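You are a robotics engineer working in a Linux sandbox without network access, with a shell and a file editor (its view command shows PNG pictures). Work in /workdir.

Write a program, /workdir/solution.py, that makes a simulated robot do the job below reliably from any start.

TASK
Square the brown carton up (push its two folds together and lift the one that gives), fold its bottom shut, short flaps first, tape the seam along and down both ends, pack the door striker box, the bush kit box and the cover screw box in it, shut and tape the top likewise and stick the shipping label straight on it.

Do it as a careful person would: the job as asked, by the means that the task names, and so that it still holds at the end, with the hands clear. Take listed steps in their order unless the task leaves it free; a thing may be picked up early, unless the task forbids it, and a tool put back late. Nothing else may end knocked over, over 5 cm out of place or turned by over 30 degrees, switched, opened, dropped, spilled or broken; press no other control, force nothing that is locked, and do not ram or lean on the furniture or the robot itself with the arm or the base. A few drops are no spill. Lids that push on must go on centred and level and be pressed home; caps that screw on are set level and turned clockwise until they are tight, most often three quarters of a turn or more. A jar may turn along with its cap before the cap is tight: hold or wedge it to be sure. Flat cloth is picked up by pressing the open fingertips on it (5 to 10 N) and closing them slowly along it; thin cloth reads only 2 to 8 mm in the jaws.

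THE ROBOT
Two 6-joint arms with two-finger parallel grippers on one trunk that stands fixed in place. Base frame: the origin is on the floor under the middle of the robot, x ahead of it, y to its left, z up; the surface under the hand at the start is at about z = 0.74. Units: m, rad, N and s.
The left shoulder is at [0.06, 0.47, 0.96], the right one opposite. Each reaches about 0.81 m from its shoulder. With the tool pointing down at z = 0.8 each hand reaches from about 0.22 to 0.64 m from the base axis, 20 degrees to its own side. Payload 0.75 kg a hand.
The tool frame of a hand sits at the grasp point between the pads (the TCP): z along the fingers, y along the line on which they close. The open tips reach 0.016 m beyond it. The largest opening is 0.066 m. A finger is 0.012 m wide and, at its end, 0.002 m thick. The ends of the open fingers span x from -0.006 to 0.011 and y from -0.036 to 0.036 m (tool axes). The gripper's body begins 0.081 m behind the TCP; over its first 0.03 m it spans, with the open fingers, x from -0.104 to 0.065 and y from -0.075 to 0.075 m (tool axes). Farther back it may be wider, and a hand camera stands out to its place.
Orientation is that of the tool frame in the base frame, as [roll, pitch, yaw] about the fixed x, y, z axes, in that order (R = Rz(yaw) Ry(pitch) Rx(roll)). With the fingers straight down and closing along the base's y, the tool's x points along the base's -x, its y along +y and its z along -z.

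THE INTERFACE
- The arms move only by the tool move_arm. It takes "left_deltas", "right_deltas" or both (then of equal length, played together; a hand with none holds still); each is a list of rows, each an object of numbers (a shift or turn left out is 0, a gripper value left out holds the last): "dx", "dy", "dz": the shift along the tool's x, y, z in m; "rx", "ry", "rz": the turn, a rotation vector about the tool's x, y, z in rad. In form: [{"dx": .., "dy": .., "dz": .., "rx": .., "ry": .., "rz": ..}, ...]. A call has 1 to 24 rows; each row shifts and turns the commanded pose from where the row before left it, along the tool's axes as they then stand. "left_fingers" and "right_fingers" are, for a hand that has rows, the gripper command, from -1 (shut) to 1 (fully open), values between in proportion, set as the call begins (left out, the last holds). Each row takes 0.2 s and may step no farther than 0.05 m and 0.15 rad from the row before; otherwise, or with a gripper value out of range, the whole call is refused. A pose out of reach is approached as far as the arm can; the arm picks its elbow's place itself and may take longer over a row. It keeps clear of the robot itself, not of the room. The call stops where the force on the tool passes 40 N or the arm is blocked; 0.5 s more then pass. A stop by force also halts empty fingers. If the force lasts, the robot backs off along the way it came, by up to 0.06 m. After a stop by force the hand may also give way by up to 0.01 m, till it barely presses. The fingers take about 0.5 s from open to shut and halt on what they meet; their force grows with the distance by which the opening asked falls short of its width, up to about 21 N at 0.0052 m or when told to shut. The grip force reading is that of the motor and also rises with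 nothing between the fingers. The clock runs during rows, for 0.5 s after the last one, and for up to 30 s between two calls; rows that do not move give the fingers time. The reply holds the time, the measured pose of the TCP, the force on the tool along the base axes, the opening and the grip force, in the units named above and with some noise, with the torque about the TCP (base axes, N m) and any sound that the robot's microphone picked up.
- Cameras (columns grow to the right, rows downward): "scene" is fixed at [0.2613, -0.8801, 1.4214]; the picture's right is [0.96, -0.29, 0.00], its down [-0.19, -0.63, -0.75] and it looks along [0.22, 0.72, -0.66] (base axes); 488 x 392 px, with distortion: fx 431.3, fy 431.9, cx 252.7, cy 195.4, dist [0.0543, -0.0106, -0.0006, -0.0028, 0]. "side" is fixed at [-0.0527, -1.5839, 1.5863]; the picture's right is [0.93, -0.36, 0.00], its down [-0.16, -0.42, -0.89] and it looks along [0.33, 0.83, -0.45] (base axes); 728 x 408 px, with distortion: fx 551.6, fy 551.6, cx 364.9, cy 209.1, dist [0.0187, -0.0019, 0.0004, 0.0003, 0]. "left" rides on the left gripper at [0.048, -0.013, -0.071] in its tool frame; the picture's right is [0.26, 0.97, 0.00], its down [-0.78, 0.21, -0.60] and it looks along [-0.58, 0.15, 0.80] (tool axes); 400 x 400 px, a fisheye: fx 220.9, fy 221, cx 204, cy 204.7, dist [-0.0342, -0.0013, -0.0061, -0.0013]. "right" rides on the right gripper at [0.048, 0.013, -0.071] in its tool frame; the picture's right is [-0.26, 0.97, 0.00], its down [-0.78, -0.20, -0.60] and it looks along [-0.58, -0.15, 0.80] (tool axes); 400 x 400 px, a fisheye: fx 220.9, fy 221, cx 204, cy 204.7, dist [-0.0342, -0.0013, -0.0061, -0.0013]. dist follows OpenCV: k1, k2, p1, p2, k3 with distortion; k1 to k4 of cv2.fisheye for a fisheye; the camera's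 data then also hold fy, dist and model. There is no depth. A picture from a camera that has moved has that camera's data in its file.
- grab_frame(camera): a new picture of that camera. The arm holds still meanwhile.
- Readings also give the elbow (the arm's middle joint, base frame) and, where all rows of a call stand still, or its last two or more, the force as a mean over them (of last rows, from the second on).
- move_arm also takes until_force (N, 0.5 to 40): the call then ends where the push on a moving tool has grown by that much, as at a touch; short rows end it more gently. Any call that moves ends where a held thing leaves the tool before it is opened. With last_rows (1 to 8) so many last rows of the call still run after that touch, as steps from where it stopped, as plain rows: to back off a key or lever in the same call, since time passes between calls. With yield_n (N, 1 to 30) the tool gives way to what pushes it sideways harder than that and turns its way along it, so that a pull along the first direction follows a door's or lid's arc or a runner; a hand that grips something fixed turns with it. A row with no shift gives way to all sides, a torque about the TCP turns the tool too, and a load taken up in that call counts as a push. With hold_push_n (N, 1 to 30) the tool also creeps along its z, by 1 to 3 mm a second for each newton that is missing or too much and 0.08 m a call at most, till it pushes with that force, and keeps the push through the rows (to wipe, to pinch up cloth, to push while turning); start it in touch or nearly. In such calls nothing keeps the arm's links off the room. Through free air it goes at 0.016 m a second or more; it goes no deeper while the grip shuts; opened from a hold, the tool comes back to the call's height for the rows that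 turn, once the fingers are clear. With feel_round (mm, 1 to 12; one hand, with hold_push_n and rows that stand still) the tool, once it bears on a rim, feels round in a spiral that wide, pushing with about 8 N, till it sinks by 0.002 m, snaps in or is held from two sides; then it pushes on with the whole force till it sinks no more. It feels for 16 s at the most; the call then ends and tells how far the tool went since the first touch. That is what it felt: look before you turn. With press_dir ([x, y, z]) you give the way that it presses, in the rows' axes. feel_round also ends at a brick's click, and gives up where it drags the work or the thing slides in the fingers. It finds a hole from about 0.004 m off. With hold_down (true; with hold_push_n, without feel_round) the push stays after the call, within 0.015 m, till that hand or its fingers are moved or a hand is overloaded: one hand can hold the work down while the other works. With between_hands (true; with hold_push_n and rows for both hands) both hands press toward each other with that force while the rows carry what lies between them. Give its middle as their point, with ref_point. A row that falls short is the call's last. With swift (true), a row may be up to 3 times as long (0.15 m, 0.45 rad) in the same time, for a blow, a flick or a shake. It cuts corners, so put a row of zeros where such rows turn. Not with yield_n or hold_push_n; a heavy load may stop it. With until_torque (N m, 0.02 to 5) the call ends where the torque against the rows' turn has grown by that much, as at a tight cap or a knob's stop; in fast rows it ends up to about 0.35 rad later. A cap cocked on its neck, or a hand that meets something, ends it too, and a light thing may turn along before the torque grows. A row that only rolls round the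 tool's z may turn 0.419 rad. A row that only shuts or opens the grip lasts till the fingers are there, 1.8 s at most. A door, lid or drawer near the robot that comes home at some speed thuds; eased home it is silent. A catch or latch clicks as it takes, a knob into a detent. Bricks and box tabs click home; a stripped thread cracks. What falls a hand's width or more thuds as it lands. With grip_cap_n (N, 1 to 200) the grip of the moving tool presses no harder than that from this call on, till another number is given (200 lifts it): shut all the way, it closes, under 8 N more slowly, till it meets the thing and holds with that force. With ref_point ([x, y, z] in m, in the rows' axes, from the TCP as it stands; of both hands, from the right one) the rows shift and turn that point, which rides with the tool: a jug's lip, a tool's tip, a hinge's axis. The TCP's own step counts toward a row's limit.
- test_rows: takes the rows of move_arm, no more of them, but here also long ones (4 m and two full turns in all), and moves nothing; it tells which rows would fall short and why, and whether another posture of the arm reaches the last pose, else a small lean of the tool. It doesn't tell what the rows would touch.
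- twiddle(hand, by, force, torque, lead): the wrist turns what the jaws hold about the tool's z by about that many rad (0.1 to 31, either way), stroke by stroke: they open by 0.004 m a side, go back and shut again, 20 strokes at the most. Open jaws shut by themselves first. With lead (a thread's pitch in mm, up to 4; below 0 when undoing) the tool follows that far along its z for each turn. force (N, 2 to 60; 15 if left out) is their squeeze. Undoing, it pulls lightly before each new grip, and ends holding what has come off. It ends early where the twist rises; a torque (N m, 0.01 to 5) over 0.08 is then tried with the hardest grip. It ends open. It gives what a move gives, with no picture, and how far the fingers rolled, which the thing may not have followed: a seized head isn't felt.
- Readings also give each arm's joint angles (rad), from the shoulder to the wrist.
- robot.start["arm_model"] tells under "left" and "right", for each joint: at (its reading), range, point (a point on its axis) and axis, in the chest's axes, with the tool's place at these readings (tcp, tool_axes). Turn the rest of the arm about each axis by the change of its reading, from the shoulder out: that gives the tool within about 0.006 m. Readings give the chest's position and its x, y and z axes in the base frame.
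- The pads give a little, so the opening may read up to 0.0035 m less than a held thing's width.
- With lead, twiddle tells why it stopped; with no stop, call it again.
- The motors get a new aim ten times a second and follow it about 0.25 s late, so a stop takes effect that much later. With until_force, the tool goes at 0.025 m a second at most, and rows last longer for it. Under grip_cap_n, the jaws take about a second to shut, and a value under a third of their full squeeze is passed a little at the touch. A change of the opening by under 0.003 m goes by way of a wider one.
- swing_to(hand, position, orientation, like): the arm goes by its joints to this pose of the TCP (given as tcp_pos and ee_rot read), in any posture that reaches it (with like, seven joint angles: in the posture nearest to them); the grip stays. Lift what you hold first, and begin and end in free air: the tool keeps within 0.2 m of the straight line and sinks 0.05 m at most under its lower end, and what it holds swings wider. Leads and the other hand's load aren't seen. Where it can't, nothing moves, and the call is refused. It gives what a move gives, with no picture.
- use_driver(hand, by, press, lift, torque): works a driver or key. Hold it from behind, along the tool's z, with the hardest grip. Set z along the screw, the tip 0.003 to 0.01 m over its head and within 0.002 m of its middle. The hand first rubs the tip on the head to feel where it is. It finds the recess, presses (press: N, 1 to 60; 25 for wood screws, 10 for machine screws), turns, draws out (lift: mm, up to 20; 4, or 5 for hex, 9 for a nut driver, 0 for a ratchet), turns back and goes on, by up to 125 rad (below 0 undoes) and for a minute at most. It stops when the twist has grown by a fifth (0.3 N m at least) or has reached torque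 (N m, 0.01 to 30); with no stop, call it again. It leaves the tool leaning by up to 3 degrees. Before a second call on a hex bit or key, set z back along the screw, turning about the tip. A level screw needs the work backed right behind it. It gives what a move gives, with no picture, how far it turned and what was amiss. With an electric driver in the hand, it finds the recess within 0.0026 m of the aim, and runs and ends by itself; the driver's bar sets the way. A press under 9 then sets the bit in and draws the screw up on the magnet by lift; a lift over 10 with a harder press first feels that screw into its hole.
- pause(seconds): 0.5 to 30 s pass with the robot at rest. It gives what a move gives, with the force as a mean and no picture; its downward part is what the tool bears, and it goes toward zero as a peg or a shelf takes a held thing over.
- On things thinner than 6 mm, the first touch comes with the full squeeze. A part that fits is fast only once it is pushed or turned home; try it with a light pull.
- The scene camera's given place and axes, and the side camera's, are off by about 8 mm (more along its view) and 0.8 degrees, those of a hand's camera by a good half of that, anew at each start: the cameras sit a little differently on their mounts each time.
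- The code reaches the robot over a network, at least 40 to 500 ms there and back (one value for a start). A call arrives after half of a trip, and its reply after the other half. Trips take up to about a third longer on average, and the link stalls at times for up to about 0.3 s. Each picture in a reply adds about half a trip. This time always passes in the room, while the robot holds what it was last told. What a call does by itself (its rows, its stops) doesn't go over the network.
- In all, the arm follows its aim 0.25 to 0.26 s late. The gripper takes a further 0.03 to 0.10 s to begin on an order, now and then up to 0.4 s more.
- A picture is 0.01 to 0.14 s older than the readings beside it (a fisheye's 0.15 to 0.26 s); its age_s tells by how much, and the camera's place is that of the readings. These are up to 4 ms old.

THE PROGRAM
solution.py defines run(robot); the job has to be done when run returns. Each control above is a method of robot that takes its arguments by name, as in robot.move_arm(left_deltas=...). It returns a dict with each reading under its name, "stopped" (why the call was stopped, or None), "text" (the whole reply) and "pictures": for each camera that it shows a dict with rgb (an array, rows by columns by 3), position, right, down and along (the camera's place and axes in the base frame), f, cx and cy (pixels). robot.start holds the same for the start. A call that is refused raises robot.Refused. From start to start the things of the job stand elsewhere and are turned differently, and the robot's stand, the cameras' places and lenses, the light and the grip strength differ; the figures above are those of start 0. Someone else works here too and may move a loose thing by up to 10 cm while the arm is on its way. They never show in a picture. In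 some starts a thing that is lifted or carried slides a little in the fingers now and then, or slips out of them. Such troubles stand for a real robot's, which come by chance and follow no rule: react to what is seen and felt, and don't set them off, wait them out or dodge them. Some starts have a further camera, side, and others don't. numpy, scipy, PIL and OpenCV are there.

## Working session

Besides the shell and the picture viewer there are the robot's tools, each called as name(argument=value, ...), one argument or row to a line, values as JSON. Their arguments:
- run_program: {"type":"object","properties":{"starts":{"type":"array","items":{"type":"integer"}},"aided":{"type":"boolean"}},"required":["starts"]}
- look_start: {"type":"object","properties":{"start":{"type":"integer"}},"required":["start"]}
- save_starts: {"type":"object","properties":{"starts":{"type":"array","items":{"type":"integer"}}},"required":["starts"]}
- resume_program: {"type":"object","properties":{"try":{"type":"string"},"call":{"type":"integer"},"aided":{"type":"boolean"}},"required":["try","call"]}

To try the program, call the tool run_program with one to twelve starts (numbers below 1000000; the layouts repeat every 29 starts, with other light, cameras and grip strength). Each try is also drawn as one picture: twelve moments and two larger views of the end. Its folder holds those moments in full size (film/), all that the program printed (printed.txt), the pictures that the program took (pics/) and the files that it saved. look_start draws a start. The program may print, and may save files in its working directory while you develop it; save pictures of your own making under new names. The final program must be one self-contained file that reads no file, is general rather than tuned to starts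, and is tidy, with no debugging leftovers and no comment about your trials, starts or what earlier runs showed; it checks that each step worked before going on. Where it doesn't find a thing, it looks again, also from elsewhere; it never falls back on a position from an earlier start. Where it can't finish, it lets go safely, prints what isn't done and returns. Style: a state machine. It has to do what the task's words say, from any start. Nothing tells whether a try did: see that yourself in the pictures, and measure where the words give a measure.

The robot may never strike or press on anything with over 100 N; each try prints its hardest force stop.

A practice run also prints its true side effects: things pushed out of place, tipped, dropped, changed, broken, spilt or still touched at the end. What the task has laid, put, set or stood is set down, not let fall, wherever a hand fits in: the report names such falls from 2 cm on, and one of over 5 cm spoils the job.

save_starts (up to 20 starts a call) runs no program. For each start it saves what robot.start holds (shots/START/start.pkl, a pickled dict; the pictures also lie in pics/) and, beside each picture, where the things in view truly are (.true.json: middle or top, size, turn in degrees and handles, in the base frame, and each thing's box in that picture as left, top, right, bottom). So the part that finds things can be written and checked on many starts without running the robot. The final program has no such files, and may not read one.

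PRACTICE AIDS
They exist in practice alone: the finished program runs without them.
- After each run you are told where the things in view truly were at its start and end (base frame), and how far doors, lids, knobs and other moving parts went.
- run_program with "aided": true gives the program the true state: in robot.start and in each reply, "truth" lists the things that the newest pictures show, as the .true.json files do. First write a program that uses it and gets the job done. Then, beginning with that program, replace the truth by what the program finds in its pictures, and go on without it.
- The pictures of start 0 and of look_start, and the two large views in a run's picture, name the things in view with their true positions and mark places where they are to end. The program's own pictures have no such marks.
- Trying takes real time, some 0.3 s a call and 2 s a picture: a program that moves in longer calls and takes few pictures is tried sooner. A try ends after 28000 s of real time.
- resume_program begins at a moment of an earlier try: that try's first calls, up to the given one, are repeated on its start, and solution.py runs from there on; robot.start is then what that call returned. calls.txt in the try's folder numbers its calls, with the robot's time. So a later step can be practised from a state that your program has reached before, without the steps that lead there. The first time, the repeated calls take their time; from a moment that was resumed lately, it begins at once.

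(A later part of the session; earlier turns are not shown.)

```bash
cd /workdir && ls && wc -l src/*.py && cat mk.py
```

```text
cal.pkl
dry.py
dry1.txt
ed.py
exp.py
exp_far.py
exp_flip.py
exp_putback.py
exp_stroke.py
exp_stroke2.py
exp_tape.py
hook.py
last.sh
mk.py
moved.py
old
out.sh
pics
pv.py
resume.pkl
runs
shots
solution.py
src
start0
sum.sh
tapes.py
tlog.py
truth.pkl
v
   249 src/a_kin.py
   135 src/b_move.py
    34 src/base0.py
    49 src/bot0.py
    72 src/c_cam.py
    35 src/cam0.py
    12 src/crop.py
   190 src/d_room.py
    85 src/e_shapes.py
   301 src/f_see.py
    32 src/fitcal.py
   177 src/g_look.py
   225 src/h_poses.py
   899 src/i_job.py
    52 src/kin.py
    58 src/lab.py
    87 src/lib0.py
    15 src/mont.py
    19 src/plan_view.py
    24 src/plotlay.py
    63 src/pnp.py
     7 src/replan.py
    11 src/why.py
   105 src/wrap.py
  2936 total
#!/usr/bin/env python3
# mk.py [from=RUN:K] [stop=state,..] [v=state,..] [at=state] [fails=N] [hook=file] | final
import sys,glob,shutil,re
cfg=dict(a.split('=') for a in sys.argv[1:] if '=' in a)
F=sorted(glob.glob('/workdir/src/[a-z]_*.py')); S=[open(f).read() for f in F]; src=''.join(S)
if 'final' not in sys.argv:
    l0=''.join(S[:-1]).count('\n')
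    src+=f'\nCFG={cfg!r}; LINE0={l0}; LINE1={src.count(chr(10))}'+open('/workdir/src/wrap.py').read().replace('HOOK',open('/workdir/'+cfg['hook']).read() if 'hook' in cfg else '')
else: src=re.sub(r'.*# DEV\n','',src)
compile(src,'solution.py','exec'); open('/workdir/solution.py','w').write(src)
if 'from' in cfg:
    r,k=cfg['from'].split(':'); d,=glob.glob(f'/workdir/runs/{r.replace("_","_start")}'+('' if '_' in r else '_*'))
    shutil.copy(f'{d}/ck{int(k):02d}.pkl','/workdir/resume.pkl'); print(d.split('/')[-1],[l for l in open(d+'/out.txt') if l.startswith(f'[{k}]')])
print('built',src.count('\n'),'lines')
```

```bash
cd /workdir && sed -n 1,420p src/i_job.py
```

```text
# ---------------------------------------------------------------- the job

SLOTS = dict(zip(BOXES, (-0.063, 0.062, 0.0)))
SHUT = (90, 90, 90, 90)
GOALS = ('square the carton up', 'tape the bottom', *(f'pack the {name}' for name in BOXES), 'tape the top',
         'put the tape gun back', 'stick the label on')


class Job(Lookout):
    """The state machine. Each state checks its own result and returns the next state, or raises Trouble."""

    def __init__(self, robot):
        super().__init__(robot)
        self.both = self.left, self.right
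        self.goals, self.packed, self.visits, self.setbacks = list(GOALS), [], Counter(), Counter()
        self.packing_place = self.label_grip = self.box_in_hand = self.failed = None
        self.gun_home = self.gun_grip = self.gun_bias = self.tipping_place = None
        self.gun_lifted, self.flaps_stuck, self.slides = False, False, 0

    @property
    def top(self):
        return self.places[CARTON] + Z * (self.middle + UPRIGHT)

    def each(self, path, *args):
        return {hand: path(hand, *args) for hand in self.both}

    def cost(self, paths, touching=(), gap=OPEN):
        return sum(self.entry(hand, poses, touching, gap)[1] for hand, poses in paths.items())

    @contextmanager
    def supposing(self, changes):
        """Lets a plan be made for a room in which some things stand elsewhere."""
        room, self.room = self.room, Room({**self.room, **changes})
        try:
            yield
        finally:
            self.room = room

    # ------------------------------------------------------------ getting ready

    def survey(self):
        self.choose_rest(View(self.robot.start['pictures']['scene']))
        self.room['unseen'] = [Block(on_bench(0.6, 0, 0), (0.72, 3, 0.08)), Block(on_bench(0.85, -0.2, 0), (0.4, 0.8, 0.24))]
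        self.grip({hand: OPEN for hand in self.both})
        self.search(FLAT_CARTON, spot_flat)
        self.learn_arms()
        views = [self.picture(camera) for camera in self.fixed]
        for camera, view in zip(self.fixed, views):
            view.pose = self.mounts[camera] = mounting(view, self.places[FLAT_CARTON])
        for name in ('leaflet', GUN, 'label', *BOXES):
            self.search(name, self.spotter(name), views)
        self.margin = 0.025
        for name in (GUN, 'label', *BOXES):
            self.sight(name)
        del self.room['unseen']
        self.packing_place = self.choose_packing_place()
        return self.make_room

    def choose_packing_place(self):
        def cost(place):
            if self.room.space(bulk(CARTON, place)[0]) < 0.02:
                return np.inf
            total = self.cost(self.each(turning_over, STATION, place, self.turning_height(place))) \
                + self.cost(self.each(shifting, place, STATION, UPRIGHT, 0))
            for name, y in SLOTS.items():
                down = slot(place, self.sizes[name], packing_grips(self.sizes[name])[0], y)
                total += self.cost({self.left: [down + Z * 0.2, down]}) + 100 * max(0, self.left.stretch(down + Z * 0.2) - 0.95)
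            return total + 30 * place.apart(STATION)[0] + 3 * place.apart(STATION)[1]

        with self.supposing({name: [] for name in (FLAT_CARTON, *BOXES)}):
            return min((on_bench(x, y, h) for x in (0.31, 0.34) for y in (-0.05, -0.03, 0) for h in turns(-16, 9, 8)), key=cost)

    def turning_height(self, place):
        swept = Block(place @ Pose(X * 0.03), (0.24, 0.26, 0.1))
        return 0.165 if self.room.space(swept, but=[CARTON, FLAT_CARTON]) > 0 else 0.23

    def squaring(self, hand, place):
        ready = lying_hold(hand, place, 2, out=0.012)
        return [ready + Z * 0.06, ready, *(lying_hold(hand, place, a) for a in (2, 30, 72)), *standing_up(hand, place, STANDING)]

    def can_square(self, place, space):
        with self.supposing({name: [] for name in (FLAT_CARTON, *BOXES)}):
            return abs(place.yaw + np.pi / 2) < 16 * DEG and 0.345 < place.p[0] < 0.47 \
                and self.room.space(bulk(FLAT_CARTON, place)[0]) > space and self.cost(self.each(self.squaring, place), ['bench'], 0) < 16

    def choose_squaring_place(self):
        """The place nearest to the flat carton's own where it can be squared up."""
        now = self.places[FLAT_CARTON]
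        if self.can_square(now, 0.008) and self.can_square(now - Y * 0.005, 0):
            return now
        options = [on_bench(x, y, yaw) for x in (0.38, 0.41, 0.44) for y in np.arange(-0.22, -0.02, 0.015) for yaw in turns(-100, -79, 10)]
        options.sort(key=lambda place: place.apart(now)[0] + 0.1 * place.apart(now)[1] + 0.25 * abs(place.yaw + np.pi / 2))
        for slack, place in product((0.015, 0.005), options):
            if all(self.can_square(place + d * slack, 0.015) for d in (-Y, X, Y * 0.5)):
                return place
        raise Trouble('there is no room to square the carton up')

    def sliding_way(self, start, goal):
        """Places by which the flat carton slides to a goal past the things that stay."""
        centre = Pose(X * HALF_WIDE)
        far, turn = (start @ centre).apart(goal @ centre)
        way, count = [start], int(max(far / 0.02, turn / (8 * DEG))) + 1
        for left in range(count, 1, -1):
            wish = (way[-1] @ centre).toward(goal @ centre, 1 / left) @ centre.inv
            way.append(max((wish + vec(x, y, 0) for x, y in product((-0.02, -0.01, 0, 0.01, 0.02), repeat=2)),
                           key=lambda place: 5 * min(self.room.space(bulk(FLAT_CARTON, place)[0], [FLAT_CARTON, *BOXES]), 0.015)
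                           + 5 * min((place @ centre).p[0], 0.36) - place.apart(wish)[0]))
        return way + [goal]

    def make_room(self):
        """Takes the boxes out of the way of the carton and the hands, then slides the flat carton into place."""
        start, goal = self.places[FLAT_CARTON], self.choose_squaring_place()
        way = self.sliding_way(start, goal)
        zone = [bulk(FLAT_CARTON, place)[0].footprint() for place in way] + [Block(STATION, (0.2, 0.33, 0.1)).footprint()]
        zone += [Block(STATION.toward(self.packing_place, s), (0.2, 0.29, 0.1)).footprint() for s in (0.5, 1)]
        zone += [self.shape(hand, hand.solve(lying_hold(hand, goal, a, out=0.012)), 0) for hand in self.both for a in (2, 72)]
        zone = np.vstack(zone)
        in_the_way = [name for name in BOXES if self.room[name][0].distance(zone) < 0.008]
        if self.park(in_the_way + [name for name in self.awkward_boxes() if name not in in_the_way], zone):
            return self.make_room
        if in_the_way:
            raise Trouble(f'the {in_the_way[0]} cannot be put aside')
        if goal is start:
            return self.square_up
        self.slide(way)
        return self.make_room

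    def best_grip(self, hand, name, place, grips):
        """The grip that suits a box at a place best: (cost, grip)."""
        def cost(grip):
            path = [place @ grip + Z * 0.06, place @ grip]
            return self.cost({hand: path}, ['bench', name], self.jaws(name)) + 60 * max(0, hand.stretch(path[0]) - 0.95) \
                + 10 * abs(grip.R[0, 1]) + 40 * abs(grip(TIP)[0]) + 2 * grip.R[2, 2]

        if self.room['label'][1].distance(Block(place, self.sizes[name]).footprint()) < 0.004:
            return np.inf, None
        return min(((cost(grip), grip) for grip in grips(self.sizes[name])), key=first)

    def jaws(self, name):
        return min(OPEN, self.sizes[name][1] + 0.022)

    def packable(self, name, place, gone=()):
        with self.supposing({**{n: [] for n in (FLAT_CARTON, name, *gone)}, CARTON: [Block(self.packing_place, (0.18, 0.25, 0.18))]}):
            return self.best_grip(self.left, name, place, packing_grips)[0] < 2.5

    def awkward_boxes(self):
        """The boxes that the left hand could not pack from where they stand, in whatever order."""
        gone = list(self.packed)
        for name in (*BOXES, *BOXES):
            if name not in gone and self.packable(name, self.places[name], gone):
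                gone.append(name)
        return [name for name in BOXES if name not in gone]

    def parking_places(self, name, zone):
        def space(place):
            block = Block(place, self.sizes[name] + (0, 0.02, 0))
            ground = block.footprint()
            return min(block.distance(zone), self.room.space(block, [name]), ground[:, 0].min() - 0.235, 0.42 - ground[:, 1].max())

        options = [on_bench(x, y, yaw) for x in np.arange(0.3, 0.59, 0.02) for y in np.arange(0.1, 0.37, 0.02) for yaw in turns(-90, 1, 45)]
        spaces = [(space(place), place) for place in options]
        spaces.sort(key=lambda s: s[1].apart(self.places[name])[0] - 10 * min(s[0], 0.04))
        free = [place for room, place in spaces if room > 0.01]
        yield from (place for place in free if self.packable(name, place, BOXES))
        if self.room[name][0].distance(zone) < 0.008:
            yield from free

    def passing_places(self, name, _zone):
        """Free places, on the bench or on the flat carton, from which the left hand can take a box over."""
        flat = self.places[FLAT_CARTON]
        for yaw, y, x in product((-20, 20, 55, 90), np.arange(0.06, -0.21, -0.03), (0.36, 0.32, 0.4, 0.44, 0.52)):
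            place = on_bench(x, y, yaw * DEG)
            if flat and (np.abs(flat.inv(place.p) - X * HALF_WIDE) < (0.155, 0.095, 1)).all():
                place += Z * 0.011
            elif self.room.space(Block(place, self.sizes[name]), [name]) < 0.02:
                continue
            if max(norm(place.p - hand.shoulder) for hand in self.both) < 0.72 \
                    and self.best_grip(self.left, name, place, fetching_grips)[0] < 6:
                yield place

    def park(self, names, zone):
        """Moves one of some boxes to a better place; False if none can be moved.
        One that only the right hand reaches is passed over first, one that is hemmed in is shoved free."""
        hemmed_in = list(names)
        for hand, places in ((self.left, self.parking_places), (self.right, self.passing_places)):
            plans = [(*self.best_grip(hand, name, self.places[name], fetching_grips), name) for name in hemmed_in]
            for _, grip, name in sorted((plan for plan in plans if plan[0] < np.inf), key=first):
                if hand is self.left:
                    hemmed_in.remove(name)
                held = aligned(grip)
                for goal in (place @ Pose(R=rz(turn)) for place in places(name, zone) for turn in (0, np.pi)):
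                    if self.cost({hand: [goal @ held + Z * 0.07, goal @ held]}, ['bench', FLAT_CARTON, name], self.jaws(name)) < 3:
                        self.pick(hand, name, lambda size: [grip])
                        self.set_down(hand, name, goal, held)
                        return True
        return any(self.shove_free(name) for name in hemmed_in)

    def set_down(self, hand, name, goal, grip):
        self.enter({hand: [goal @ grip + Z * 0.07, goal @ grip]}, ['bench', FLAT_CARTON])
        self.go({hand: [goal @ grip + Z * 0.015, (goal @ grip).pushing(-2 * Z)]}, 0.08)
        self.release(hand, self.jaws(name))
        self.note(name, goal)
        self.go({hand: goal @ grip + Z * 0.06})

    def shove_free(self, name):
        """Shoves a box to where there is more room; False if it cannot be done."""
        def space(place):
            block = Block(place, self.sizes[name])
            return min(self.room.space(block, [name]), 0.025) + min(self.room['label'][0].distance(block.footprint()), 0.08) \
                - 0.2 * norm(place.p - STATION.p - Y * 0.2)

        now = space(self.sight(name))
        return self.push(name, self.shoving_plans(name, np.zeros(3), self.sizes[name] / 2, lambda end: space(end) - now))

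    def pick(self, hand, name, grips):
        """Takes a box after a last look from close by, and returns the hand's pose in the box's frame."""
        for _ in range(5):
            place = self.places[name]
            cost, grip = self.best_grip(hand, name, place, grips)
            if cost == np.inf:
                raise Trouble(f'the {name} cannot be gripped where it is')
            self.enter({hand: [place @ grip + Z * 0.06, place @ grip]}, ['bench', name], {hand: OPEN})
            if not self.measure(name, [self.picture(hand.side)]):
                self.sight(name)
            elif self.places[name].near(place, 0.008, 6):
                break
        else:
            raise Trouble(f'the {name} does not keep its place')
        place, size = self.places[name], self.sizes[name]
        self.go({hand: place @ grip + Z * 0.03}, grips={hand: self.jaws(name)})
        self.settle(hand)
        self.go({hand: place @ grip}, 0.06)
        self.grip({hand: 0})
        if abs(hand.gap - size[1] + 0.001) > 0.005:
            raise Trouble(f'the fingers missed the {name}')
        grip = aligned(grip)
        ends = [vec(s * (size[0] - size[1]) / 2, 0, size[2] / 2) for s in (-1, 1)]
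        hand.carry(balls(grip.inv, rod(*ends, size[1] * 0.55, 3)), (0.15, grip.inv(0, 0, 0)))
        self.room[name], self.box_in_hand = [], (hand, name, place, grip)
        self.go({hand: hand.aim + Z * 0.06})
        return grip

    def release(self, hand, gap):
        hand.push, self.box_in_hand = np.zeros(3), None
        hand.carry()
        self.grip({hand: gap})

    def push_plan(self, hand, name, places, spot, inward, force):
        """The best way for a hand to go along with a spot on a thing's edge: (cost, path)."""
        if max(norm(place(spot) - hand.shoulder) for place in places) < 0.79:
            for dip, roll in LOW_AIMS:
                path = edge_push(hand, places, spot, inward, dip, roll, force)
                if path and max(map(hand.stretch, path)) < 0.985:
                    cost = self.cost({hand: path}, ['bench', name], 0)
                    if cost < 4:
                        return cost, path
        return np.inf, None

    def clamping_plans(self, way, force):
        """Ways to take the flat carton along between two hands on opposite edges, as far as they reach."""
        grips = [(axis, a, b) for axis, span in ((0, 0.09), (1, 0.15)) for a in np.arange(-span, span + 0.01, 0.03)
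                 for b in (a, a - 0.06, a + 0.06) if abs(b) < span + 0.01]
        for count in range(len(way), 1, -2):
            places, options = way[:count], []
            for (axis, a, b), sign in product(grips, (1, -1)):
                out, along = np.eye(3)[axis] * sign, np.eye(3)[1 - axis]
                edge = out * (FLAT_HALF - 0.003)
                spots = X * HALF_WIDE + edge + along * a, X * HALF_WIDE - edge + along * b
                in_slot = axis and min(abs(abs(a) - 0.035), abs(abs(b) - 0.035)) < 0.015
                if not in_slot and all(place(spots[0])[1] > place(spots[1])[1] - 0.03 for place in places):
                    far = max(norm(place(spot) - hand.shoulder) for place in places for hand, spot in zip(self.both, spots))
                    options.append((max(far, 0.7) + 0.2 * abs(a - b) + 0.1 * abs(a + b) + 0.02 * axis, spots, out))
            for _, spots, out in sorted(options, key=first)[:12]:
                paths = {hand: self.push_plan(hand, FLAT_CARTON, places, spot, out * hand.sign, force)[1]
                         for hand, spot in zip(self.both, spots)}
                if all(paths.values()):
                    yield paths, places[-1]

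    def shoving_plans(self, name, middle, half, gain):
        """Ways to shove a thing straight ahead with one hand, those that gain most first."""
        place, options = self.places[name], []
        room = min(self.room.space(Block(place @ Pose(middle), half * 2), [name]), 0.008)
        for quarter, slant, far in product(turns(0, 360, 90), turns(-24, 25, 12), (0.06, 0.04, 0.02)):
            inward, ahead = rz(quarter) @ X, rz(quarter + slant) @ X
            end = place @ Pose(ahead * far)
            if gain(end) > 0.005 and self.room.space(Block(end @ Pose(middle), half * 2), [name]) >= room - 0.001:
                spot = middle - ahead * abs(half @ inward) / np.cos(slant)
                options.append((0.02 * abs(slant) - gain(end), end, spot, inward))
        for (_, end, spot, inward), hand in product(sorted(options, key=first), self.both):
            path = self.push_plan(hand, name, [place, end], spot, inward, 0.5)[1]
            if path:
                yield {hand: path}, end

    def push(self, name, plans):
        """Carries out the first of some plans to push a thing; False if there is none."""
        paths, end = next(plans, (None, None))
        if paths:
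            self.enter(paths, ['bench', name], {hand: 0 for hand in paths})
            self.go({hand: path[1] + Z * 0.006 for hand, path in paths.items()}, 0.08)
            self.settle(*paths)
            self.go({hand: path[1:] for hand, path in paths.items()}, 0.05)
            self.note(name, end)
            self.grip({hand: OPEN for hand in paths})
            self.sight(name)
        return bool(paths)

    def slide(self, way):
        """Slides the flat carton along a way; where two hands cannot take it, one shoves it toward them.
        Each time that it has to be done again, the hands squeeze a little harder."""
        middle = X * HALF_WIDE
        handy = STATION.p + vec(0.04, -0.04, 0)

        def gain(end):
            return norm(way[0](middle) - handy) - norm(end(middle) - handy)

        self.slides += 1
        clamping = self.clamping_plans(way, min(3 + 1.5 * self.slides, 9))
        if not self.push(FLAT_CARTON, chain(clamping, self.shoving_plans(FLAT_CARTON, middle, FLAT_HALF, gain))):
            raise Trouble('the flat carton is out of reach')

    # ------------------------------------------------------------ squaring up

    def held_opening(self):
        """How far the carton is open, in degrees, from the distance between the fingers in its two folds."""
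        half = norm(self.left.at(TIP) - self.right.at(TIP)) / 2 - 0.0015
        return np.arccos(np.clip((half ** 2 - HALF_LONG ** 2 - HALF_WIDE ** 2) / (2 * HALF_LONG * HALF_WIDE), -1, 1)) / DEG

    def push_folds(self, place, offset):
        """Pushes the two folds together and lifts the one that gives; False if the carton stays flat.
        It gives only where the fingers bear level with the creases, so they first feel for the bench."""
        def holds(*args, **more):
            return {hand: lying_hold(hand, place, *args, **more) + Z * lift[hand] for hand in self.both}

        lift = {hand: BENCH + 0.001 - lying_hold(hand, place, 2)(TIP)[2] for hand in self.both}
        self.go({hand: [pose + Z * 0.006, pose.pushing(-5 * Z)] for hand, pose in holds(2, out=0.012).items()}, 0.06)
        lift = {hand: hand.at(TIP)[2] - BENCH - 0.002 for hand in self.both}
        lift[self.right] += offset
        level = holds(2)[self.right](TIP)[2]
        for _ in range(4):
            self.go(holds(2, out=0.008), 0.05)
            self.go(holds(2, 3), 0.03)
            miss = self.right.at(TIP)[2] - level
            if abs(miss) < 0.0007:
                break
            lift[self.right] -= 0.8 * miss
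        self.go({hand: [holds(2, force)[hand] for force in (8, 14, 19)] for hand in self.both})
        for opening, force in SQUARING:
            self.go(holds(opening, force), 0.05)
            if opening == 30 and self.held_opening() < 22:
                self.go({hand: [holds(2, 12)[hand], holds(2, 3)[hand], holds(2, out=0.012)[hand]] for hand in self.both}, 0.05)
                return False
        return True

    def square_up(self):
        place = self.places[FLAT_CARTON]
        with self.supposing({FLAT_CARTON: []}):
            self.enter(self.each(self.squaring, place), ['bench'], {hand: 0 for hand in self.both})
        if not self.measure(FLAT_CARTON, [self.picture(camera) for camera in (LEFT, RIGHT, 'scene')]):
            self.sight(FLAT_CARTON)
        if self.places[FLAT_CARTON].apart(place)[0] > 0.008:
            return self.make_room
        place = self.places[FLAT_CARTON]
        if not self.push_folds(place, (0.0005, 0.002, -0.001, 0.0012, -0.002)[self.setbacks['square_up'] % 5]):
            raise Trouble('the carton stays flat')
        self.note(FLAT_CARTON, None)
        self.go(self.each(standing_up, place, STANDING), 0.08)
        self.middle, self.opening = BOTTOM_UP, np.pi / 2
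        self.note(CARTON, STANDING)
        return self.break_creases

    def break_creases(self):
        """Bends the walls on past square, so far that they spring back to it."""
        asked = 90
        while self.held_opening() < 124 and asked < 155:
            asked += min(15, 128 - self.held_opening())
            self.go(self.each(standing_hold, STANDING, asked, 3), 0.04)
        self.wait(3)
        self.go({hand: [standing_hold(hand, STANDING, a) for a in (120, 105, 90)] + [standing_hold(hand, STANDING, 90, out=0.035)]
                 for hand in self.both}, 0.04)
        self.go({hand: hand.aim + Z * 0.04 for hand in self.both}, grips={hand: OPEN for hand in self.both})
        self.achieve('square the carton up')
        return self.set_at_station

    def set_at_station(self):
        for _ in range(3):
            place = self.sight_carton((0, 0, 0, 0))
            if place.near(STATION, 0.012, 4):
                return self.fold_short_flaps
            self.clamp_along(self.each(shifting, place, STATION, self.middle, 10 if self.packed else 6), STATION)
        raise Trouble('the carton does not come to stand where it can be taped')

    def clamp_along(self, paths, end, right_gap=OPEN):
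        with self.supposing({CARTON: []}):
            goals = self.entries(paths)
        self.grip({self.left: OPEN, self.right: right_gap})
        self.travel(goals)
        self.go({hand: path[1] for hand, path in paths.items()})
        self.settle(*self.both)
        self.go({hand: path[2:] for hand, path in paths.items()}, 0.055)
        self.note(CARTON, end)

    # ------------------------------------------------------------ folding shut

    def fold_short_flaps(self):
        """Both at once, and far down, so that they stay nearly level."""
        top = self.top
        paths = {hand: [short_flap(hand, top, 0, 0.035)] + [short_flap(hand, top, a) for a in (*range(0, 121, 15), 133)]
                 for hand in self.both}
        self.grip({hand: 0 for hand in self.both})
        with self.supposing({CARTON: []}):
            goals = self.entries(paths)
        self.travel(goals)
        self.go({hand: path[1:] for hand, path in paths.items()}, 0.07)
        self.wait(10)
        self.snap()  # DEV
        self.go({hand: path[-2:4:-1] + [path[5] + Z * 0.07 - top.R @ Y * hand.sign * 0.08] for hand, path in paths.items()}, 0.08)
        self.grip({hand: OPEN for hand in self.both})
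        self.sight_carton((0, 82, 0, 82))
```

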